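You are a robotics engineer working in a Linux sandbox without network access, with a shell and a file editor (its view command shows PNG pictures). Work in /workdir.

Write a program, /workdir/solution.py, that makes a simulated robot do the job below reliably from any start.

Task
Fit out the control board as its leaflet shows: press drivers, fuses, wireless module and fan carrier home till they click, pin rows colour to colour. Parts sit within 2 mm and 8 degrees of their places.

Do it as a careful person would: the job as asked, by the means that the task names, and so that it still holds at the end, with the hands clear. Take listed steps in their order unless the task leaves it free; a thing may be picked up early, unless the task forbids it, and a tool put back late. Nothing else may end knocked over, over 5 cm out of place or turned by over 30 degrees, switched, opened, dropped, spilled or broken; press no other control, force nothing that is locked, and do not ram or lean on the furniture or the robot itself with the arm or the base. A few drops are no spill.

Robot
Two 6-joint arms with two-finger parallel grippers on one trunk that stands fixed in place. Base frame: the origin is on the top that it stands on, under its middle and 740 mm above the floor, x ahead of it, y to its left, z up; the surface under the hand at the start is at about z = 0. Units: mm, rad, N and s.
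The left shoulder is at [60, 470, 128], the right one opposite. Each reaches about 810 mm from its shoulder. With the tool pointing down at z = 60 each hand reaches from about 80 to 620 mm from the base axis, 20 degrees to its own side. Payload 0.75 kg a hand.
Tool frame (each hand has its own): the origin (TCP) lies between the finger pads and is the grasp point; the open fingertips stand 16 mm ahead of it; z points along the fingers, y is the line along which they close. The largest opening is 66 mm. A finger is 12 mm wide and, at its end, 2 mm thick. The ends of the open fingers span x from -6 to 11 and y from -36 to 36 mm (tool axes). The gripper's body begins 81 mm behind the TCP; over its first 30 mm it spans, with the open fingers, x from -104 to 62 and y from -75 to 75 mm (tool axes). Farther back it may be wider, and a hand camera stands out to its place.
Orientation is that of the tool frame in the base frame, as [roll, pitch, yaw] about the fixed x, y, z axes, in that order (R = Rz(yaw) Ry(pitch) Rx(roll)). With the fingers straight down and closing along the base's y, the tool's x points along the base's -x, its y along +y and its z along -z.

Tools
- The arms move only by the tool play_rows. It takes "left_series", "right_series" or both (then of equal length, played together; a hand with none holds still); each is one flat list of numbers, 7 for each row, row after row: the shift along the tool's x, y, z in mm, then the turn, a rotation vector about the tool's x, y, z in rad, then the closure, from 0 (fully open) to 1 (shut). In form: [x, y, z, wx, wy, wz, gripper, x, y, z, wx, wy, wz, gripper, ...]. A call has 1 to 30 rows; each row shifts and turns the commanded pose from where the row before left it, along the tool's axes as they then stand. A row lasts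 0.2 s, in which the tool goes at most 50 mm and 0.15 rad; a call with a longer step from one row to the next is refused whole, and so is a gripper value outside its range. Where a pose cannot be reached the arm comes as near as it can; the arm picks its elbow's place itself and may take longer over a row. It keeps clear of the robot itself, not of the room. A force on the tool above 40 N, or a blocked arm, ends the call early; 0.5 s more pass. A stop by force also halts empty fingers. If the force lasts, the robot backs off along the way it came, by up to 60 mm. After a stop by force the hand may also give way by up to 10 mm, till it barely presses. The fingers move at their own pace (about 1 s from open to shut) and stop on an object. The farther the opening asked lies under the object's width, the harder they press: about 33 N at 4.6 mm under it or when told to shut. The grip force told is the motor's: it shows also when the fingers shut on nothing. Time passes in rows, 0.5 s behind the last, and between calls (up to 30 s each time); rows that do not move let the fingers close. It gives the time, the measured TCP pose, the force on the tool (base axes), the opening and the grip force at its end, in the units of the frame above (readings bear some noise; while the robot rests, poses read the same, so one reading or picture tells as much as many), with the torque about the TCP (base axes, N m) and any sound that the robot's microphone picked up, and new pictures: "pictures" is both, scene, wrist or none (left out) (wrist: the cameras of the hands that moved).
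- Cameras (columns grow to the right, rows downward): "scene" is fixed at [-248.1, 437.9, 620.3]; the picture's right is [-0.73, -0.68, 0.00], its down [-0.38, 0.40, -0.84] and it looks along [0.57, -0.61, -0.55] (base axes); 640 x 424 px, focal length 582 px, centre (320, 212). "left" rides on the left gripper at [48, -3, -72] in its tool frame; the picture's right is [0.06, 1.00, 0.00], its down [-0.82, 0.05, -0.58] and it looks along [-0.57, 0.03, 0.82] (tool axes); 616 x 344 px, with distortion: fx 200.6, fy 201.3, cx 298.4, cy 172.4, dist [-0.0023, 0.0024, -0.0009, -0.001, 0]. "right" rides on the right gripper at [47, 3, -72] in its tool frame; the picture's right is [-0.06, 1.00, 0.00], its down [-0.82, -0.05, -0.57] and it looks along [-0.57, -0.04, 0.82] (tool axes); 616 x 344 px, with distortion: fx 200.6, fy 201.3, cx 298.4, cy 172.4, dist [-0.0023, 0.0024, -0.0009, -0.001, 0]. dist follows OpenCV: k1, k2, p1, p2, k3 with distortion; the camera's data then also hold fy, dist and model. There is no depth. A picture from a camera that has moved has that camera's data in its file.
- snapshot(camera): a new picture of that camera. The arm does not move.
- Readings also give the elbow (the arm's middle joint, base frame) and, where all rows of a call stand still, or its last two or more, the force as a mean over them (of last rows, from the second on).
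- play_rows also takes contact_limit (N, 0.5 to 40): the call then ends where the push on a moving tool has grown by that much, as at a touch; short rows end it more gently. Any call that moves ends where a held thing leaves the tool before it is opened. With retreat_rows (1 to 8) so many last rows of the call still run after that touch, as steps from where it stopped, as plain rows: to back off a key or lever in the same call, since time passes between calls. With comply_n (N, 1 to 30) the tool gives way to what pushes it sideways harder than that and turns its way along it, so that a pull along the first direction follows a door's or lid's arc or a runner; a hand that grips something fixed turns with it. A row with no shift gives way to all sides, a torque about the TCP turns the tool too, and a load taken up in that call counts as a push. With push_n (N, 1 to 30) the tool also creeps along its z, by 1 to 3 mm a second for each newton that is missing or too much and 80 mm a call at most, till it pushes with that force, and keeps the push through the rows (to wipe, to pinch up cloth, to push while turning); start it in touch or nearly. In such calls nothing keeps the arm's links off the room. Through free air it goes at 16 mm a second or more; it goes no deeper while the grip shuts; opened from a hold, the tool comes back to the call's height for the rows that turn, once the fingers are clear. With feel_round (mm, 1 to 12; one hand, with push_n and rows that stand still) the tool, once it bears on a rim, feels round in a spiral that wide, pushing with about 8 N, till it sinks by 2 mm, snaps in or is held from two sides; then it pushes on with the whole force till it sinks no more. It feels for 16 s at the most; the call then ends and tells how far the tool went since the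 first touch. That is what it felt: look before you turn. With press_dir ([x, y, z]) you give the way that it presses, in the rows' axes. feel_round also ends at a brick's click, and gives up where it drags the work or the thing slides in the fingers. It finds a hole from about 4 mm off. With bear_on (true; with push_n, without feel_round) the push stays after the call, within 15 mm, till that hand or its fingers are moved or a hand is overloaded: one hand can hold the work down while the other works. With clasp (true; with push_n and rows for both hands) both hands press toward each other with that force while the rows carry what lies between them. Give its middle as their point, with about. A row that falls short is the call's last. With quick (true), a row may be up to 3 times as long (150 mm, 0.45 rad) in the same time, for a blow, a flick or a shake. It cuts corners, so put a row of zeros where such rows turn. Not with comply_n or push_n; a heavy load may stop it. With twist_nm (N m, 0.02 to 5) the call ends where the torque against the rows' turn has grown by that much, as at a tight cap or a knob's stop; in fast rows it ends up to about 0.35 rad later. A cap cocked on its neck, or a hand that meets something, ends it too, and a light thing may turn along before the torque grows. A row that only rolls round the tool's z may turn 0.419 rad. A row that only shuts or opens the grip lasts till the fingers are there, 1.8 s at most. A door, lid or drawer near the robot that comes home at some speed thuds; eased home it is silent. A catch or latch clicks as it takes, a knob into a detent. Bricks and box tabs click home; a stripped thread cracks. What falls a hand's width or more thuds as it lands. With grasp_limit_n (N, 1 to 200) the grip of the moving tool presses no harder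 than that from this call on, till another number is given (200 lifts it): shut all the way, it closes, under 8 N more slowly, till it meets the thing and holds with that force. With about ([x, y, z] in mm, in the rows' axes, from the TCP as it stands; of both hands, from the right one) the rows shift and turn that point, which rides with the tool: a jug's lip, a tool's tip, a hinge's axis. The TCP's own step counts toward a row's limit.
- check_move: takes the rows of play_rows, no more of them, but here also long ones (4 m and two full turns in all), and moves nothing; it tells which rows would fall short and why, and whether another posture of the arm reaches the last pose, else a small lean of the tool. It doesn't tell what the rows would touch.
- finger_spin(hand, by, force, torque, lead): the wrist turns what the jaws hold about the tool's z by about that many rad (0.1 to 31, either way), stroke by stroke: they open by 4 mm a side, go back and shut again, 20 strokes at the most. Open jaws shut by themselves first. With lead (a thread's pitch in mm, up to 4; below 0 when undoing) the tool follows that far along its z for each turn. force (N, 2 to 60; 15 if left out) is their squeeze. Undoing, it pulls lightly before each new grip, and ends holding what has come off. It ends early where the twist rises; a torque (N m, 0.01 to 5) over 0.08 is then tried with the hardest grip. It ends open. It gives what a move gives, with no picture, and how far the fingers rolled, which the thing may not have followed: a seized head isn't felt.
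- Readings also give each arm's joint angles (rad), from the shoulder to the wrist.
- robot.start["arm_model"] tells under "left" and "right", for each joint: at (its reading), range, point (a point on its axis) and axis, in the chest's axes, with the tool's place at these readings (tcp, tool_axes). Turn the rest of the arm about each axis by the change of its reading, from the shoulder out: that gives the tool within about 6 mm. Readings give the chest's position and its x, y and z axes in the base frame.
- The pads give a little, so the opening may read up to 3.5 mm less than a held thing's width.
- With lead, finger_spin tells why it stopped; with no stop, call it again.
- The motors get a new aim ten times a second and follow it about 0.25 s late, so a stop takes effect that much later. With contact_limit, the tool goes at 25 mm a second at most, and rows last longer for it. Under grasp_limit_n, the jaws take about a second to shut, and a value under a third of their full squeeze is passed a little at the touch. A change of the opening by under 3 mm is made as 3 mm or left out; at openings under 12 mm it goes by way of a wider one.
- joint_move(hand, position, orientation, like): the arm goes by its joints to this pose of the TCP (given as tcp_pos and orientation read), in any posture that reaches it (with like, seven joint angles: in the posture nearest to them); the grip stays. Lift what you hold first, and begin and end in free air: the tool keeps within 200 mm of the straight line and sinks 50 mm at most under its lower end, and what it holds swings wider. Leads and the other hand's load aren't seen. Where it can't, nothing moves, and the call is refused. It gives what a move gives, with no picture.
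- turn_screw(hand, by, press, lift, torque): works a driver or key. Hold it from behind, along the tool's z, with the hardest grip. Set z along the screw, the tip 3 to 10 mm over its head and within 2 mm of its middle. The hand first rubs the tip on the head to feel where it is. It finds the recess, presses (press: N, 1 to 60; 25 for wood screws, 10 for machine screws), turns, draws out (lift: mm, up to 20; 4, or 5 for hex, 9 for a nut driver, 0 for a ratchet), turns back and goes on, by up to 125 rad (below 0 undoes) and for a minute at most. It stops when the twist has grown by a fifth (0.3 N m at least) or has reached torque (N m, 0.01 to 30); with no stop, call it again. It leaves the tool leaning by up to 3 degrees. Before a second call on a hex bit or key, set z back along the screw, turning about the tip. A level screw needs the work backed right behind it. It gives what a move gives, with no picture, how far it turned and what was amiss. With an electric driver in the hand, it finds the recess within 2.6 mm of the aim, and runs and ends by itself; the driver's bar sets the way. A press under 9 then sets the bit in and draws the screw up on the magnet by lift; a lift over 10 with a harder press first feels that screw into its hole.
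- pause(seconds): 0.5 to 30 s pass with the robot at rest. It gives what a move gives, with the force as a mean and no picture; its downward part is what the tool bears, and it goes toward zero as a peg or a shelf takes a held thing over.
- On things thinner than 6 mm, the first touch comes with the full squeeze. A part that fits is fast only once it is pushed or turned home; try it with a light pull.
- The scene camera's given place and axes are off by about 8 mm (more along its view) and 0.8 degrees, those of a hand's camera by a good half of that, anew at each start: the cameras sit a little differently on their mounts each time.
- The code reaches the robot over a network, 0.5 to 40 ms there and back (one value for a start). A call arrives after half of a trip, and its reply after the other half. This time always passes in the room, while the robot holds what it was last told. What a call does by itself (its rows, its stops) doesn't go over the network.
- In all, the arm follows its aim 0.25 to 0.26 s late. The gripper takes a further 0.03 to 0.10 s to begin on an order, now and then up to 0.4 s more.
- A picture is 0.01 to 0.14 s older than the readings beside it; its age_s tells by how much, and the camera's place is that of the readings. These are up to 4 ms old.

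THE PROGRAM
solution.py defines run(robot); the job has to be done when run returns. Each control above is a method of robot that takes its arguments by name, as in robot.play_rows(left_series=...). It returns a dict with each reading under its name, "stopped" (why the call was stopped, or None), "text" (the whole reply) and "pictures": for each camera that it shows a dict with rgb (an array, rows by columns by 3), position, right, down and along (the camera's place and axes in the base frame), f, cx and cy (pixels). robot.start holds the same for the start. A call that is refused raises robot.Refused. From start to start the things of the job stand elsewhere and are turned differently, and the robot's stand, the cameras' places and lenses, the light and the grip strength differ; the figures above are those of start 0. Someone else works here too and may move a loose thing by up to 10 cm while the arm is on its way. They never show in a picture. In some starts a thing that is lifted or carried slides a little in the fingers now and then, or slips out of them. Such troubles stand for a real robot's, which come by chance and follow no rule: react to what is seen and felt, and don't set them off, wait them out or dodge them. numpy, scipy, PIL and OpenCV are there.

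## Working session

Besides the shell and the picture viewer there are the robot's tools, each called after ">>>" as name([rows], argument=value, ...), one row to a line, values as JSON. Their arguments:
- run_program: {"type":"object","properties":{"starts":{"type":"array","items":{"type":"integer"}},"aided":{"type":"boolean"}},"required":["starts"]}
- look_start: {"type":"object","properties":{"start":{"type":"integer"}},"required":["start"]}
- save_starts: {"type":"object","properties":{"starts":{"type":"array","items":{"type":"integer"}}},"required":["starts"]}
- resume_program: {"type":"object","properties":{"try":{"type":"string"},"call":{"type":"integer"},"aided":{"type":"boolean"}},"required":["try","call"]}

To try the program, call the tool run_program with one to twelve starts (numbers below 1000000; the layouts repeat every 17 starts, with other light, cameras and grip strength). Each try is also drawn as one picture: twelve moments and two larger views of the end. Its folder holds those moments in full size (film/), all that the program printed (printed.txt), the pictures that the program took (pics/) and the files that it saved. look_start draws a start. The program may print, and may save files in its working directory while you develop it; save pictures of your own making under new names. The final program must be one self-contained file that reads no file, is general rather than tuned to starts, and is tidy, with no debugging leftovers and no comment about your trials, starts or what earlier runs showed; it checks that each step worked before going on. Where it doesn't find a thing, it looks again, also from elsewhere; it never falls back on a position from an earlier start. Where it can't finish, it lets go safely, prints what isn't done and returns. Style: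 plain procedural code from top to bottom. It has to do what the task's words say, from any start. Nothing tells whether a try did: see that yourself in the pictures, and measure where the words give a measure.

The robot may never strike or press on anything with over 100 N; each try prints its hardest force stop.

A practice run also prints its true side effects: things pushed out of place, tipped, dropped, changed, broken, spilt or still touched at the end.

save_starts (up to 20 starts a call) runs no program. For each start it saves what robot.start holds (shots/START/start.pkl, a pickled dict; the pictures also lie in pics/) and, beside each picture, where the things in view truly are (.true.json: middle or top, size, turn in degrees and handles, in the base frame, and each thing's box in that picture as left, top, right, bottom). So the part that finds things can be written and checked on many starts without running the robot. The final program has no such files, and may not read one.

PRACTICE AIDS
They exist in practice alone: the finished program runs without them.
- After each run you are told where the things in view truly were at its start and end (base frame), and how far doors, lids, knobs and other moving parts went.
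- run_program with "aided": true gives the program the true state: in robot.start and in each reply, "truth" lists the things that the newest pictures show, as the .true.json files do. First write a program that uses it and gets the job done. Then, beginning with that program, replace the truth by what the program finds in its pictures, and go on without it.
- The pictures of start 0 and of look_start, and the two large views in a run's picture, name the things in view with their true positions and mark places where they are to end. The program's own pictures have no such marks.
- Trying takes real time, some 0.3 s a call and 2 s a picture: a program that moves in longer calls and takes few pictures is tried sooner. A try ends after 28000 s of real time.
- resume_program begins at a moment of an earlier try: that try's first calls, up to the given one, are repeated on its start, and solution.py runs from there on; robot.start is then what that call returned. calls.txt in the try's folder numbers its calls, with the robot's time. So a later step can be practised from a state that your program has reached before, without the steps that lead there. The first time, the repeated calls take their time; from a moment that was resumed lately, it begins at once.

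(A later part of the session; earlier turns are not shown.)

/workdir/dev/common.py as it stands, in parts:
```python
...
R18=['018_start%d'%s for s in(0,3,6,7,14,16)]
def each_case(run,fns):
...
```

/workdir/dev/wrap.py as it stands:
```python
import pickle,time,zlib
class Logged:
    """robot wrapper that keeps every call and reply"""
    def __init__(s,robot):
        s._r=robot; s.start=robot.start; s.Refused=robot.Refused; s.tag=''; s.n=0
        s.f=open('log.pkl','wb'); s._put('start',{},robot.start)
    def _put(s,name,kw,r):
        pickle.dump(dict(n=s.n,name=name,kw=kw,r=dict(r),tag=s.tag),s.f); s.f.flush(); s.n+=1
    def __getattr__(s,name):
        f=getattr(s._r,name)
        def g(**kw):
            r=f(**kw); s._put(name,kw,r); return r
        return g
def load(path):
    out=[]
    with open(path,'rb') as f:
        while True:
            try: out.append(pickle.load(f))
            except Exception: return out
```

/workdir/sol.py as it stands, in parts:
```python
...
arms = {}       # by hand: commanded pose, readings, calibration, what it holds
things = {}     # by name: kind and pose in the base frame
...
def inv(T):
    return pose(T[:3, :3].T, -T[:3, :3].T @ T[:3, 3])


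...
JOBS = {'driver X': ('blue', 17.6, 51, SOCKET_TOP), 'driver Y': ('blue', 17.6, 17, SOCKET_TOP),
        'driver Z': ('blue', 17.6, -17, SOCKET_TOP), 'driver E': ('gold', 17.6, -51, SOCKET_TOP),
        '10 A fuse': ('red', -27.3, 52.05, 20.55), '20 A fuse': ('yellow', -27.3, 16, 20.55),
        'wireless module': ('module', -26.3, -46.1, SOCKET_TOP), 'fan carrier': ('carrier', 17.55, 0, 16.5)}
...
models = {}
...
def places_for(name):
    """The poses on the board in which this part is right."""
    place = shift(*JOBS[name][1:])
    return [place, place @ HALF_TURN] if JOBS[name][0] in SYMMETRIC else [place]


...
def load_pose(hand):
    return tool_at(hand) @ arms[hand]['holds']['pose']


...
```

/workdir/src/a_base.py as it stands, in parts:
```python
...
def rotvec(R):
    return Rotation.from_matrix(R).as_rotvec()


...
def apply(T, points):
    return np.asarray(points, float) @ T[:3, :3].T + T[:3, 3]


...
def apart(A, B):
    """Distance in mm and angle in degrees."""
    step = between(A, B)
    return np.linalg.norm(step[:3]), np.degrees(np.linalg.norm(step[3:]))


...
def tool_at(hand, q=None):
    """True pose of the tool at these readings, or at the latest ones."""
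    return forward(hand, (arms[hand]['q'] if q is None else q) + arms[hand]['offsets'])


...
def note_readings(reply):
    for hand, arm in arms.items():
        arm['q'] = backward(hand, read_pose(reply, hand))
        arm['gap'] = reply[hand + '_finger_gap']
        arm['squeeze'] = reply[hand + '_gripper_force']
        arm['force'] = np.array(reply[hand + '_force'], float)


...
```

```bash
cd /workdir/runs; for s in 0 16; do echo "#### $s"; grep -v -E '^\s+(grip|relocate|at|gap|meet|board) ' 018_start$s/printed.txt | cut -c1-170 | head -120; done | head -150
```

```text
#### 0
== driver X 0 call 22 cpu 26
   tray [282.25  56.57   7.01] tilt 0 q 0.00
   leaflet [ 575.17 -168.25  131.98] tilt 0 q 0.00
   second leaflet [596.33 419.35 132.08] tilt 0 q 0.00
   fan carrier [ 307.61 -360.57   23.45] tilt 1 q 0.80
   driver X [349.86 170.3    6.82] tilt 101 q 0.52
   driver Y [338.38 100.07  11.88] tilt 179 q 0.51
   20 A fuse [380.2  119.77   3.29] tilt 87 q 0.66
   driver E [ 379.55 -126.69    6.63] tilt 99 q 0.53
   10 A fuse [151.51  47.7    2.06] tilt 90 q 0.69
   driver Z [422.75  69.56   6.82] tilt 101 q 0.48
   wireless module [370.88  -4.32   9.31] tilt 2 q 0.34
   load left [-0.2 -0.1  0.2] [ 0.4 -0.2  0.2] [1586.59    0.59] flipped [1370.51    0.5 ] gap 19.2
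   load left [-1.4 -0.4 -4. ] [-0.2  0.2  0.1] [559.31   0.14] flipped [643.35   0.16] gap 19.2
   load left [ 0.2 -0.6 -0.1] [-0.   0.1  0.1] [882.96   0.23] flipped [665.77   0.17] gap 19.2
   load right [ 0.5 -0.2 -0.6] [0.3 0.6 0.5] [520.58   0.29] flipped [396.02   0.22] gap 9.2
   over [-0.53  0.13  7.17  0.21  0.1   0.22]
   HEARD ['heard: snap']
   STOPPED right stopped in row 5 (right hand): it sank and bears again, or is held from two sides; the commanded pose is now the measured one 9.2 [-1.  -1.3 -0.8]
   push 12 [': [-0.2, -0.2, -5.4]'] [-1.  -1.3 -0.8] 9.2
   now [-0.43  0.05 -0.17  0.94 -0.28 -0.06]
   now [-0.43  0.05 -0.17  0.94 -0.28 -0.06]
   seated 1 0.32 [array([248.95,  -0.04]), array([257.2 ,  -0.01]), array([243.13,  -0.03])]
== driver Y 0 call 49 cpu 29
   load left [-0.6 -0.  -0.1] [ 0.7 -4.   0.7] [1607.9     0.61] flipped [1366.35    0.52] gap 19.1
   load left [-0.8 -0.9 -4.4] [1.1 0.2 0.6] [729.78   0.22] flipped [785.91   0.22] gap 19.1
   load left [-0.6 -0.1  0.2] [-0.7  0.8 -0.2] [733.04   0.21] flipped [801.35   0.22] gap 19.1
   load right [-0.5 -0.1 -0.6] [0.3 0.4 0.3] [589.44   0.32] flipped [411.9    0.22] gap 9.3
   over [ 1.41 -0.02  7.38 -0.55 -0.13 -0.38]
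   HEARD ['heard: snap']
   STOPPED right stopped in row 5 (right hand): it sank and bears again, or is held from two sides; the commanded pose is now the measured one 9.2 [-1.5 -2.2 -1.6]
   push 12 [': [-2.2, -0.2, -6.0]'] [-1.5 -2.2 -1.6] 9.2
   now [-0.36  0.04  0.23 -0.31 -0.83 -0.67]
   now [-0.36  0.04  0.23 -0.31 -0.83 -0.67]
   seated 1 1.3 [array([256.35,  -0.03]), array([257.36,  -0.01]), array([248.76,  -0.03])]
== driver Z 0 call 85 cpu 32
   load left [-1.6  1.4  1. ] [ -8.9 -14.8  -3.4] [ 1.8  -0.32] flipped [-132.08   -0.41] gap 14.1
   load left [ 0.3 -1.5 -1.9] [-2.7  3.3  6.4] [73.5  -0.27] flipped [-17.79  -0.32] gap 14.1
   load left [ 1.9  1.7 -8.5] [-1.2  2.7  4.5] [357.41  -0.13] flipped [138.41  -0.24] gap 14.1
driver Z: the grip missed
   set down left [175. -15.  17.] [-0.15 -0.21 -0.97]
== driver Z 1 call 116 cpu 34
   load left [-0.   0.  -0.1] [-0.2  0.1 -0.2] [794.26   0.37] flipped [352.91   0.16] gap 19.1
   load left [ 2.6 -0.5  1. ] [ 0.1  0.2 -0.2] [403.32   0.1 ] flipped [ 9.14 -0.08] gap 19.1
   load left [-0.7  0.5  0.7] [ 0.2 -0.7 -0.6] [338.45   0.02] flipped [158.05  -0.07] gap 19.1
   load right [ 2.4 -2.6  2.3] [  0.8 -16.6   3.5] [122.31   0.21] flipped [110.64   0.18] gap 9.3
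   over [ 0.24  0.47  9.43  0.52 -0.31 -0.44]
   push 12 ['ch: [0.1, 0.7, -0.6]'] [-11.8 -13.7  14.6] 9.3
   now [ 0.33  1.15  8.88  0.41 -0.09 -1.04]
   push 20 [] [ -8.8 -11.5  21.7] 9.5
   now [ 0.77  2.43  8.15  0.52 -0.2  -1.24]
   load right [-1.8  2.6 -0.4] [ 1.1 18.7  2.8] [400.5    0.21] flipped [308.63   0.17] gap 9.3
   over [ 0.96 -0.15  5.98 -0.48  0.55  0.17]
   push 12 ['ch: [0.6, 0.4, -0.2]'] [-3.1 -1.5 13.3] 9.3
   now [ 1.3   0.03  5.91 -0.8   0.93  1.3 ]
   push 20 [] [-5.3 -4.8 27.1] 9.3
   now [ 1.94  0.69  5.7  -0.56  0.83  0.56]
driver Z: the right hand did not get there
   set down right [175. -15.   6.] [ 0.06  0.03 -1.  ]
right hand: the right hand did not get there
== driver Z 2 call 175 cpu 46
   HEARD ['heard: thud']
   set down right [175. -20.   9.] [-0.    0.02 -1.  ]
   load left [-0.6 -0.2 -0.2] [ 2.4 -0.9  1.3] [1527.95    0.59] flipped [1279.62    0.49] gap 19.1
   load left [ 1.   0.4 -3. ] [-0.4  0.3 -0. ] [969.15   0.32] flipped [894.45   0.3 ] gap 19.1
   load left [-1.5 -0.9 -0.6] [-0.2 -0.1 -0.1] [691.04   0.2 ] flipped [671.03   0.2 ] gap 19.1
   load right [-0.4 -0.1 -0. ] [-0.   0.4  0.4] [596.29   0.33] flipped [459.36   0.26] gap 9.3
   over [0.26 0.36 6.08 0.53 0.18 0.18]
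   HEARD ['heard: snap']
   STOPPED right stopped in row 5 (right hand): it sank and bears again, or is held from two sides; the commanded pose is now the measured one 9.2 [-0.2  0.2  1.8]
   push 12 ['h: [-0.2, 0.3, -5.2]'] [-0.2  0.2  1.8] 9.2
   now [-0.05  0.64 -0.01  0.06  0.04 -0.22]
   now [-0.05  0.64 -0.01  0.06  0.04 -0.22]
   seated 1 0.65 [array([260.89,  -0.  ]), array([263.34,   0.02]), array([262.29,   0.  ])]
== driver E 0 call 236 cpu 59
   set down right [180. -18.   9.] [ 0.09 -0.05 -0.99]
   load left [ 0.9  0.2 -1.1] [ 0.2 -1.9 -0.5] [1772.8     0.62] flipped [1603.01    0.54] gap 19.2
   load left [ 1.3  0.4 -3.8] [0.9 0.7 0.3] [1738.2     0.51] flipped [1708.4     0.48] gap 19.2
   load left [ 0.1  0.4 -0.3] [0.4 0.5 0.3] [1798.01    0.46] flipped [1683.72    0.43] gap 19.2
   load right [-3.2 -0.1  2.4] [-0.7  0.6  0.6] [356.46   0.18] flipped [255.3    0.13] gap 9.3
   over [ 0.39  0.21  6.47  0.18 -0.18  0.38]
   HEARD ['heard: snap']
   STOPPED right stopped in row 5 (right hand): it sank and bears again, or is held from two sides; the commanded pose is now the measured one 9.2 [-1.3 -1.3  4.3]
   push 12 ['h: [-0.9, 0.3, -6.1]'] [-1.3 -1.3  4.3] 9.2
   now [-0.39  0.23 -1.22 -0.21  0.13  0.22]
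   now [-0.39  0.23 -1.22 -0.21  0.13  0.22]
   seated 1 0.45 [array([298.75,   0.05]), array([286.06,   0.06]), array([276.13,   0.07])]
== 10 A fuse 0 call 284 cpu 64
   load left [ 0.5  0.1 -0.7] [-0.6  0.3  0.2] [1104.75    0.69] flipped [1096.35    0.71] gap 17.8
   load left [-0.1 -0.  -3.3] [-0.5  0.6 -0.3] [1008.22    0.6 ] flipped [1027.77    0.6 ] gap 17.8
   load left [ 0.7 -0.4  0.1] [-0.  -0.  -0.2] [1286.36    0.69] flipped [1272.15    0.68] gap 17.8
   load right [-1.2 -0.3  1.5] [2.2 1.7 0.6] [137.88   0.24] flipped [130.1    0.23] gap 4.0
   over [-1.4  -2.7   6.94  0.14  0.16  0.1 ]
   push 12 ['ch: [0.1, 0.3, -0.3]'] [ -8.  -10.2  11.1] 4.0
   now [-1.59 -3.4   4.54 -0.21  0.06  0.16]
   now [-1.59 -3.4   4.54 -0.21  0.06  0.16]
   load right [ 0.3  1.6 -0.4] [-0.3  0.3  0.3] [118.63   0.19] flipped [107.69   0.17] gap 4.0
   over [-1.3   0.28  6.68  0.4  -0.24 -0.05]
   HEARD ['heard: snap']
   STOPPED right stopped in row 5 (right hand): it sank and bears again, or is held from two sides; the commanded pose is now the measured one 4.0 [-0.2 -0.8  0.9]
   push 12 ['h: [-2.8, 0.1, -6.2]'] [-0.2 -0.8  0.9] 4.0
   now [ 1.17 -0.31 -0.85 -0.27  0.08 -0.34]
   now [ 1.17 -0.31 -0.85 -0.27  0.08 -0.34]
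   seated 1 0.48 [array([26.12, -0.1 ]), array([22.62, -0.11]), array([12.72, -0.09])]
== 20 A fuse 0 call 324 cpu 68
   load left [0.1 0.1 0.5] [-0.2  6.1  0.2] [713.49   0.44] flipped [710.06   0.46] gap 17.8
   load left [ 1.1  0.4 -3.4] [-0.4  0.8  0. ] [608.44   0.36] flipped [596.58   0.35] gap 17.8
   load left [ 0.9 -0.1  0.1] [ 0.1 -0.   0.1] [750.68   0.41] flipped [772.16   0.42] gap 17.8
   load right [-2.3 -0.2  4.1] [1.4 2.7 1.2] [52.12  0.06] flipped [31.47  0.04] gap 4.0
   over [-0.44 -0.18  6.58  0.24 -0.15 -0.06]
   HEARD ['heard: snap']
   STOPPED right stopped in row 5 (right hand): it sank and bears again, or is held from two sides; the commanded pose is now the measured one 4.0 [ 0.  -0.6  0.2]
   push 12 [': [-0.1, -0.3, -5.5]'] [ 0.  -0.6  0.2] 4.0
   now [-0.17 -0.51 -1.    0.01 -0.14 -0.46]
   now [-0.17 -0.51 -1.    0.01 -0.14 -0.46]
   seated 1 0.3 [array([11.93, -0.23]), array([ 5.93, -0.24]), array([13.96, -0.2 ])]
== wireless module 0 call 356 cpu 70
wireless module: no way to grip the wireless module
== wireless module 1 call 357 cpu 71
   over [-1.34 -0.1   6.84  0.13 -0.26 -0.05]
#### 16
== driver X 0 call 21 cpu 25
   tray [280.4   58.97   7.01] tilt 0 q 0.00
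   leaflet [ 539.03 -212.85  132.04] tilt 0 q 0.00
   second leaflet [589.38 427.7  131.99] tilt 0 q 0.00
   fan carrier [ 290.78 -217.08   24.16] tilt 2 q 0.62
   driver X [394.3  241.27   8.72] tilt 101 q 0.62
   driver Y [196.61  53.35   8.54] tilt 100 q 0.52
   driver E [448.77 182.41   8.61] tilt 102 q 0.55
   20 A fuse [367.61  74.35   3.52] tilt 92 q 0.61
   10 A fuse [358.7  -31.44   2.94] tilt 89 q 0.65
   driver Z [ 37.39 129.47   7.52] tilt 102 q 0.44
   wireless module [ 378.24 -115.71    7.86] tilt 1 q 0.33
   load left [-0.6 -0.1  0.2] [ 0.6 -0.4 -0.4] [950.07   0.54] flipped [819.66   0.45] gap 19.2
   load left [-0.3 -1.3  0.3] [-1.2  0.7  0.1] [720.63   0.33] flipped [692.16   0.32] gap 19.2
   load left [ 0.  -0.3  0. ] [0.1 1.1 0.6] [813.73   0.27] flipped [763.96   0.27] gap 19.2
   load right [ 0.4 -0.1  0.1] [-0.1  1.4  0.3] [460.55   0.26] flipped [373.93   0.21] gap 9.1
   over [-0.31 -0.31  7.24 -0.08  0.19  0.27]
   HEARD ['heard: snap']
   STOPPED right stopped in row 5 (right hand): it sank and bears again, or is held from two sides; the commanded pose is now the measured one 9.1 [-1.3 -1.3 -0.8]
   push 12 ['ch: [0.2, 0.3, -5.2]'] [-1.3 -1.3 -0.8] 9.1
   now [ 0.03  0.05 -0.37 -0.55  0.19 -0.02]
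   now [ 0.03  0.05 -0.37 -0.55  0.19 -0.02]
   seated 1 0.65 [array([256.28,  -0.07]), array([251.54,  -0.05]), array([284.19,  -0.05])]
== driver Y 0 call 56 cpu 28
   load left [ 0.3 -0.2 -0.2] [1.  1.4 0.5] [1027.66    0.57] flipped [908.66   0.47] gap 19.2
   load left [-1.7 -1.4  1.1] [-1.4  0.1 -0.1] [776.94   0.34] flipped [698.03   0.31] gap 19.2
   load left [ 0.2 -0.1 -0.2] [0.1 1.  0.2] [973.15   0.33] flipped [861.53   0.32] gap 19.2
   load right [ 1.2 -0.1 -1. ] [ 0.1  0.8 -0.7] [527.22   0.3 ] flipped [377.37   0.23] gap 9.1
```

```bash
cd /workdir; cat > dev/t26.py <<'P'
from common import *
# hand-overs of 018: truth of the in-hand pose from the seated pose
def handovers(run):
    C=list(each_case_list(run))
    return C
out=[]
for run in R18:
    L=load(f'/workdir/runs/{run}/log.pkl'); seq=[]
    for c,args,L in each_case(run,['see_load','close_on','see_board']):
        seq.append((c,args))
    for i,(c,args) in enumerate(seq):
        if c['fn']=='close_on' and args[0]=='right' and c['arms']['left']['holds'] and c['after'][0]['right']['holds']:
            name=args[1]
            # first click after this, with no other close_on between
            nxt=[d['n'] for d,_ in seq[i+1:] if d['fn']=='close_on']; end=nxt[0] if nxt else len(L)
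            cl=[k for k in range(c['n'],end) if 'heard: snap' in L[k]['r']['text']]
            pushes=[k for k in range(c['n'],end) if 'push_n' in L[k]['kw']]
            if not cl: continue
            arms.update(copy.deepcopy(c['arms'])); things.clear(); things.update(c['things'])
            note_readings(L[cl[0]]['r']); Tt=tool_at('right')
            held0=c['after'][0]['right']['holds']['pose']
            goal=min((things['board']['pose']@p for p in places_for(name)),key=lambda G:apart(inv(Tt)@G,held0)[1])
            true=inv(Tt)@goal
            loads=[(d,a) for d,a in seq[:i] if d['fn']=='see_load'][-3:]
            rel=[(d,a) for d,a in seq[i+1:i+2] if d['fn']=='see_load']
            out.append(dict(run=run,n=c['n'],name=name,true=true,close=c,loads=loads,rel=rel,first=pushes[0]==cl[0],grip=args[2]))
pickle.dump(out,open('/workdir/dev/handovers.pkl','wb'))
for h in out:
    c=h['close']; arms.update(copy.deepcopy(c['arms'])); m=models[JOBS[h['name']][0]]['middle']; R=tool_at('right')
    own=h['loads'][0][0]['after'][0]['left']['holds']['pose']
    e=lambda P:(apply(P,m)-apply(h['true'],m)).round(1)
    a=lambda P:np.degrees(rotvec((P@inv(h['true']))[:3,:3])).round(1)
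    P1=inv(R)@tool_at('left')@own; P2=inv(R)@load_pose('left')
    print(h['run'][9:],h['n'],h['name'][:9],int(h['first']),'left',e(P1),a(P1),'right',e(P2),a(P2))
P
cd dev; python t26.py
```

```text
0 36 driver X 1 left [ 0.9 -4.3 -0.5] [ 0.4 -0.6 -0.8] right [-0.1 -0.5  1.5] [ 0.7 -0.8 -0.6]
0 68 driver Y 1 left [ 1.  -6.  -0.3] [-1.5  0.3  1.1] right [-0.1 -2.2  2. ] [-0.5  0.   0.6]
0 219 driver Z 1 left [ 1.2 -3.9 -0.4] [-0.6 -0.9 -0.4] right [ 0.5 -0.4  0.9] [-0.3 -0.9  0.2]
0 267 driver E 1 left [ 1.7 -4.5  1.8] [-1.  -0.9  0.2] right [ 2.4 -0.3  0.9] [ 0.2 -1.3 -1.1]
0 295 10 A fuse 0 left [ 0.  -3.5  0.4] [-2.9 -2.9 -1.4] right [-0.2 -0.3 -0.3] [-2.3 -2.4 -0.9]
0 340 20 A fuse 1 left [ 0.7 -4.3  0.4] [-3.1 -2.9 -0.8] right [ 1.  -1.1 -1.8] [-2.3 -2.9 -0.5]
3 70 driver X 1 left [0.3 1.7 1.8] [-1.3 -0.   0.1] right [-1.1  0.4  3.5] [ 0.7 -1.1 -0.5]
3 121 driver Y 1 left [0.5 1.8 2.3] [ 2.8 -1.  -3. ] right [-0.1  0.7  2.9] [ 4.  -0.7  1.5]
3 152 driver Z 1 left [0.4 0.4 2. ] [-1.5 -1.4  0.3] right [-0.5 -0.1  2.2] [-1.  -2.4 -0.2]
3 182 driver E 1 left [-0.  -1.3  0.8] [-1.8 -1.4  1.8] right [-0.4 -1.1 -0.4] [ 0.9 -2.3 -0.8]
3 248 10 A fuse 1 left [1.3 2.1 1. ] [ 0.6 -3.  -2.4] right [ 1.9  0.8 -1. ] [-0.2 -1.8 -0.3]
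3 462 20 A fuse 0 left [ 0.9 -0.7  1.8] [-4.4 -3.2 -1.5] right [ 0.9 -0.4  1.1] [-4.2 -3.4 -1.3]
6 36 driver X 1 left [0.1 0.8 0.9] [-1.1 -0.6 -0.5] right [-0.9  0.8  3.1] [ 0.  -0.7 -0. ]
6 81 driver Y 1 left [0.9 1.8 0.2] [ 1.4 -0.6 -1.9] right [-1.   1.2  3.5] [ 2.9 -0.5  0.1]
6 114 driver Z 1 left [ 0.8 -1.7  0.4] [-0.9 -0.2  0.5] right [-0.6 -1.8  3. ] [ 0.3 -1.4  0.4]
6 146 driver E 1 left [ 0.9 -0.3  1.2] [-0.  -0.3 -0.2] right [0.5 0.5 1.6] [ 0.8 -0.6 -0.2]
6 223 10 A fuse 1 left [ 1.4 -0.6  0.7] [-3.  -2.1 -0.3] right [ 1.8 -0.1 -1.8] [-1.4 -2.7 -1. ]
6 253 20 A fuse 1 left [ 1.  -0.8 -0.1] [-2.9 -2.3  0.8] right [ 1.1 -0.4 -0.9] [-2.5 -3.8 -1.7]
7 40 driver X 1 left [-1.4  1.4  0.7] [-0.1 -0.6 -3.3] right [-1.2  0.4  1.2] [-1.9 -0.9 -0.7]
7 86 driver Y 1 left [-1.7 -0.4 -2.4] [-0.5 -0.5  1.6] right [-1.7 -1.2 -1.1] [-0.  -1.5 -0.1]
7 133 driver Z 0 left [ 0.3 -8.8 -9.5] [5.2 4.5 5. ] right [ 0.7 -8.7 -9.3] [4.8 3.9 0.1]
7 215 driver E 1 left [-1.9  0.5  1.1] [ 2.9 -0.4  0. ] right [-0.7 -0.4  0.6] [ 1.9 -0.7 -0.4]
7 307 10 A fuse 1 left [-1.2  2.7 -0.1] [ 2.6 -1.  -0.8] right [ 0.   0.2 -2. ] [ 0.9 -1.  -0.3]
7 341 20 A fuse 1 left [0.1 2.3 0.3] [-0.5 -3.5  0.3] right [ 1.1  0.7 -2. ] [-0.7 -4.2 -0.7]
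14 194 driver Y 1 left [ 1.6 -1.2 -0.7] [-2.3 -0.4  2.7] right [-0.5 -0.7  2.5] [-0.3 -1.2  0.6]
14 229 driver Z 1 left [ 1.6 -1.8  0.1] [-1.2  0.1 -0.5] right [ 0.6 -0.5  1.8] [-0.7  0.1  0.1]
14 291 10 A fuse 1 left [ 1.  -0.3  1.1] [-2.1 -1.2 -1. ] right [ 1.9  1.5 -0.7] [-1.3 -1.6 -1.4]
14 319 20 A fuse 1 left [ 0.9 -1.8 -0.8] [-1.8 -2.3 -0.1] right [ 1.9 -0.8 -3. ] [-1.6 -2.8 -0.9]
16 39 driver X 1 left [1.3 0.9 1. ] [-2.5 -0.6 -1.3] right [-0.3  0.5  1.2] [-0.7 -1.5 -0.3]
16 74 driver Y 1 left [0.4 1.6 0.6] [-0.6  0.3 -0.2] right [-1.1  0.5  2. ] [ 0.6 -0.1  1. ]
16 121 driver Z 1 left [0.7 1.9 0.2] [-1.2 -0.5  0.4] right [-1.3  1.2  1.7] [-1.2 -1.3  0.4]
16 154 driver E 1 left [ 1.8 -0.1  1.5] [-1.4  0.3 -0.6] right [ 0.6 -0.9  1.7] [-0.5 -0.  -0.2]
16 185 10 A fuse 1 left [1.  0.3 0.1] [ 3.6 -4.1  1.1] right [ 2.5  0.6 -3.1] [ 3.4 -4.   0.1]
16 215 20 A fuse 1 left [1.7 0.2 1. ] [-1.2 -2.5  1.6] right [ 2.6  0.2 -1.3] [-1.2 -3.8 -0.4]
```

```bash
cd /workdir/runs; for s in 0 3 6 7 14 16; do echo "#### $s"; awk '/^==/{name=$0} /over \[/{o=$0; seq=""} /push|HEARD|now \[/{seq=seq"\n     "$0} /push 20/{flag=1} /seated|^[a-z0-9].*: |load right/{ if(flag){print name; print o seq; print $0}; flag=0}' 018_start$s/printed.txt | cut -c1-110; done
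```

```text
#### 0
== driver Z 1 call 116 cpu 34
   over [ 0.24  0.47  9.43  0.52 -0.31 -0.44]
        push 12 ['ch: [0.1, 0.7, -0.6]'] [-11.8 -13.7  14.6] 9.3
        now [ 0.33  1.15  8.88  0.41 -0.09 -1.04]
        push 20 [] [ -8.8 -11.5  21.7] 9.5
        now [ 0.77  2.43  8.15  0.52 -0.2  -1.24]
   load right [-1.8  2.6 -0.4] [ 1.1 18.7  2.8] [400.5    0.21] flipped [308.63   0.17] gap 9.3
== driver Z 1 call 116 cpu 34
   over [ 0.96 -0.15  5.98 -0.48  0.55  0.17]
        push 12 ['ch: [0.6, 0.4, -0.2]'] [-3.1 -1.5 13.3] 9.3
        now [ 1.3   0.03  5.91 -0.8   0.93  1.3 ]
        push 20 [] [-5.3 -4.8 27.1] 9.3
        now [ 1.94  0.69  5.7  -0.56  0.83  0.56]
driver Z: the right hand did not get there
== fan carrier 0 call 387 cpu 79
   over [-0.2  -1.19  7.57  0.21 -0.12  0.12]
        push 12 ['ch: [0.9, 0.8, -3.0]'] [-11.8  -7.7  14.2] 39.0
        now [-0.66 -2.5   3.18  0.06 -0.11  0.92]
        push 20 [] [-11.3  -4.2  25.5] 39.0
        now [-1.11 -2.89  2.78 -0.17 -0.04  0.75]
        push 29 [] [-12.3  -5.7  30.1] 39.0
        push 27 [] [-5.4 -4.  33.2] 0.0
   seated 0 -2.51 [array([8408.92,    0.35]), array([8665.16,    0.37]), array([8887.36,    0.4 ])]
#### 3
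== fan carrier 0 call 541 cpu 167
   over [-0.01 -0.88  7.86  0.48 -0.41  0.2 ]
        push 12 [': [-1.3, -1.8, -7.2]'] [-3.2  4.9 13.9] 39.0
        now [ 1.19  0.47  0.3   0.04 -0.51 -0.21]
        HEARD ['heard: snap']
        push 20 [] [-3.6  2.2 22.6] 39.0
        now [ 1.56 -0.1  -1.42 -0.36 -0.45  0.17]
   seated 1 5.22 [array([11925.98,     0.4 ]), array([11997.73,     0.41]), array([12494.39,     0.46])]
#### 6
== wireless module 0 call 269 cpu 66
   over [ 0.15  0.1   8.08  0.24 -0.35  0.21]
        push 12 [': [-1.2, -0.8, -2.9]'] [-0.8 -0.6  1.8] 19.4
        now [-0.63 -0.01  2.5   1.98 -1.58  0.16]
        push 20 [] [-5.9 -7.6 23.8] 19.4
        now [ 0.03  0.45  0.96  2.61 -1.95  0.45]
        push 29 [] [ -9.1 -14.1  34.2] 19.4
        push 27 [] [ -6.6 -10.7  31. ] 0.0
   seated 0 1.38 [array([305.75,   0.06]), array([232.46,   0.  ]), array([284.37,   0.08])]
#### 7
== driver Z 0 call 99 cpu 32
   over [-0.16  0.02  6.43 -0.27  0.71  0.18]
        push 12 [': [-1.9, -1.3, -3.4]'] [ 9.  18.1 12.3] 9.2
        now [-0.73 -1.02  1.15  1.38 -0.11  2.21]
        push 20 [] [ 0.1  8.1 26.3] 9.2
        now [-0.71 -1.02 -0.33  1.97 -0.72  2.23]
        push 29 [] [-5.4  2.5 35. ] 9.2
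        HEARD ['heard: snap']
        push 27 [] [-2.2 -0.1 30.2] 0.0
   seated 1 -0.32 [array([202.17,  -0.03]), array([238.54,   0.02]), array([148.69,  -0.06])]
== wireless module 0 call 357 cpu 67
   over [ 1.02  0.54  6.08 -0.13  0.18  0.11]
        push 12 [': [-0.8, -0.2, -3.1]'] [4.1 3.  9.4] 19.2
        now [ 0.01  0.34  2.74  0.05 -0.11 -0.63]
        push 20 [] [ 1.3 -0.1 25.9] 19.2
        now [ 0.15  0.36  1.99  0.46 -0.3  -0.34]
        push 29 [] [-4.5 -6.6 34.3] 19.2
        push 27 [] [-1.7 -4.2 31.6] 2.2
   seated 0 4.86 [array([-527.44,   -0.52]), array([-738.94,   -0.66]), array([-536.29,   -0.49])]
== fan carrier 0 call 420 cpu 77
   over [ 0.24 -0.48  4.65 -0.62  0.6   0.18]
        push 12 ['h: [0.6, -0.2, -0.1]'] [-0.8  9.8 12. ] 39.2
        now [0.14 0.57 4.25 0.65 1.49 0.17]
        push 20 [] [-5.1  4.1 22.5] 39.2
        now [0.16 0.72 3.99 0.96 1.11 0.14]
        push 29 [] [-9.3  0.4 31.3] 39.2
        push 27 [] [-4.9 -5.  30.6] 0.0
   seated 0 1.13 [array([8810.95,    0.32]), array([8880.33,    0.32]), array([9058.98,    0.33])]
#### 14
== driver X 0 call 22 cpu 24
   over [ 0.77 -0.4   7.06  0.    0.14  0.01]
        push 12 [': [-1.5, -0.7, -3.0]'] [ 1.6  0.7 11.3] 9.2
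        now [-0.08 -0.68  3.12  1.01 -0.79 -0.26]
        push 20 [] [ 0.6 -1.1 23.5] 9.2
        now [ 0.06 -0.67  0.41  1.06 -0.91 -0.37]
        push 29 [] [-2.  -5.5 33.3] 9.3
        push 27 [] [-7.4  0.  28.1] 12.5
   seated 0 2.65 [array([-284.71,   -0.49]), array([-355.04,   -0.52]), array([-186.92,   -0.37])]
== driver X 1 call 76 cpu 28
   over [-0.57  0.09  7.55  0.04  0.19 -0.1 ]
        push 12 ['h: [-3.8, 0.1, -2.2]'] [ 4.5 11.1  9.7] 9.2
        now [-4.27  0.12  3.46  0.22  0.25  0.35]
        push 20 [] [-3.6  0.5 23.5] 9.2
        now [-4.2   0.43  3.07  0.95 -0.17  0.3 ]
        push 29 [] [-6.1 -3.  32.3] 9.3
        push 27 [] [-6.2 -2.9 31.3] 0.0
   seated 0 -3.08 [array([31.75, -0.17]), array([55.64, -0.15]), array([-32.28,  -0.19])]
== fan carrier 0 call 354 cpu 77
   over [ 1.1  -0.25  8.01  0.34 -0.33 -0.1 ]
        push 12 [': [-2.7, -1.3, -8.0]'] [-0.3  0.8  4.1] 39.0
        now [ 1.99  0.1  -3.88 -0.94  2.15 -0.42]
        HEARD ['heard: snap']
        push 20 [] [-5.5 -6.9 25.6] 39.0
        now [ 2.21 -0.72 -4.67 -1.56  2.46 -0.32]
   seated 1 7.6 [array([11173.36,     0.42]), array([10621.03,     0.38]), array([11361.03,     0.48])]
#### 16
== wireless module 0 call 231 cpu 43
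   over [ 0.51  0.24  7.56  0.04 -0.18  0.16]
        push 12 ['h: [-0.2, 0.4, -3.1]'] [0.7 0.3 3.1] 19.2
        now [ 0.22  0.4   2.2  -0.08  0.16  0.15]
        push 20 [] [-5.9 -8.  26. ] 19.2
        now [ 0.61  0.23  0.75  0.44 -0.36  0.14]
        push 29 [] [-0.1  0.4  2.5] 19.2
        push 27 [] [ 1.   0.6 -0.4] 0.0
   seated 0 2.5 [array([323.61,   0.07]), array([114.79,  -0.07]), array([307.36,   0.07])]
```

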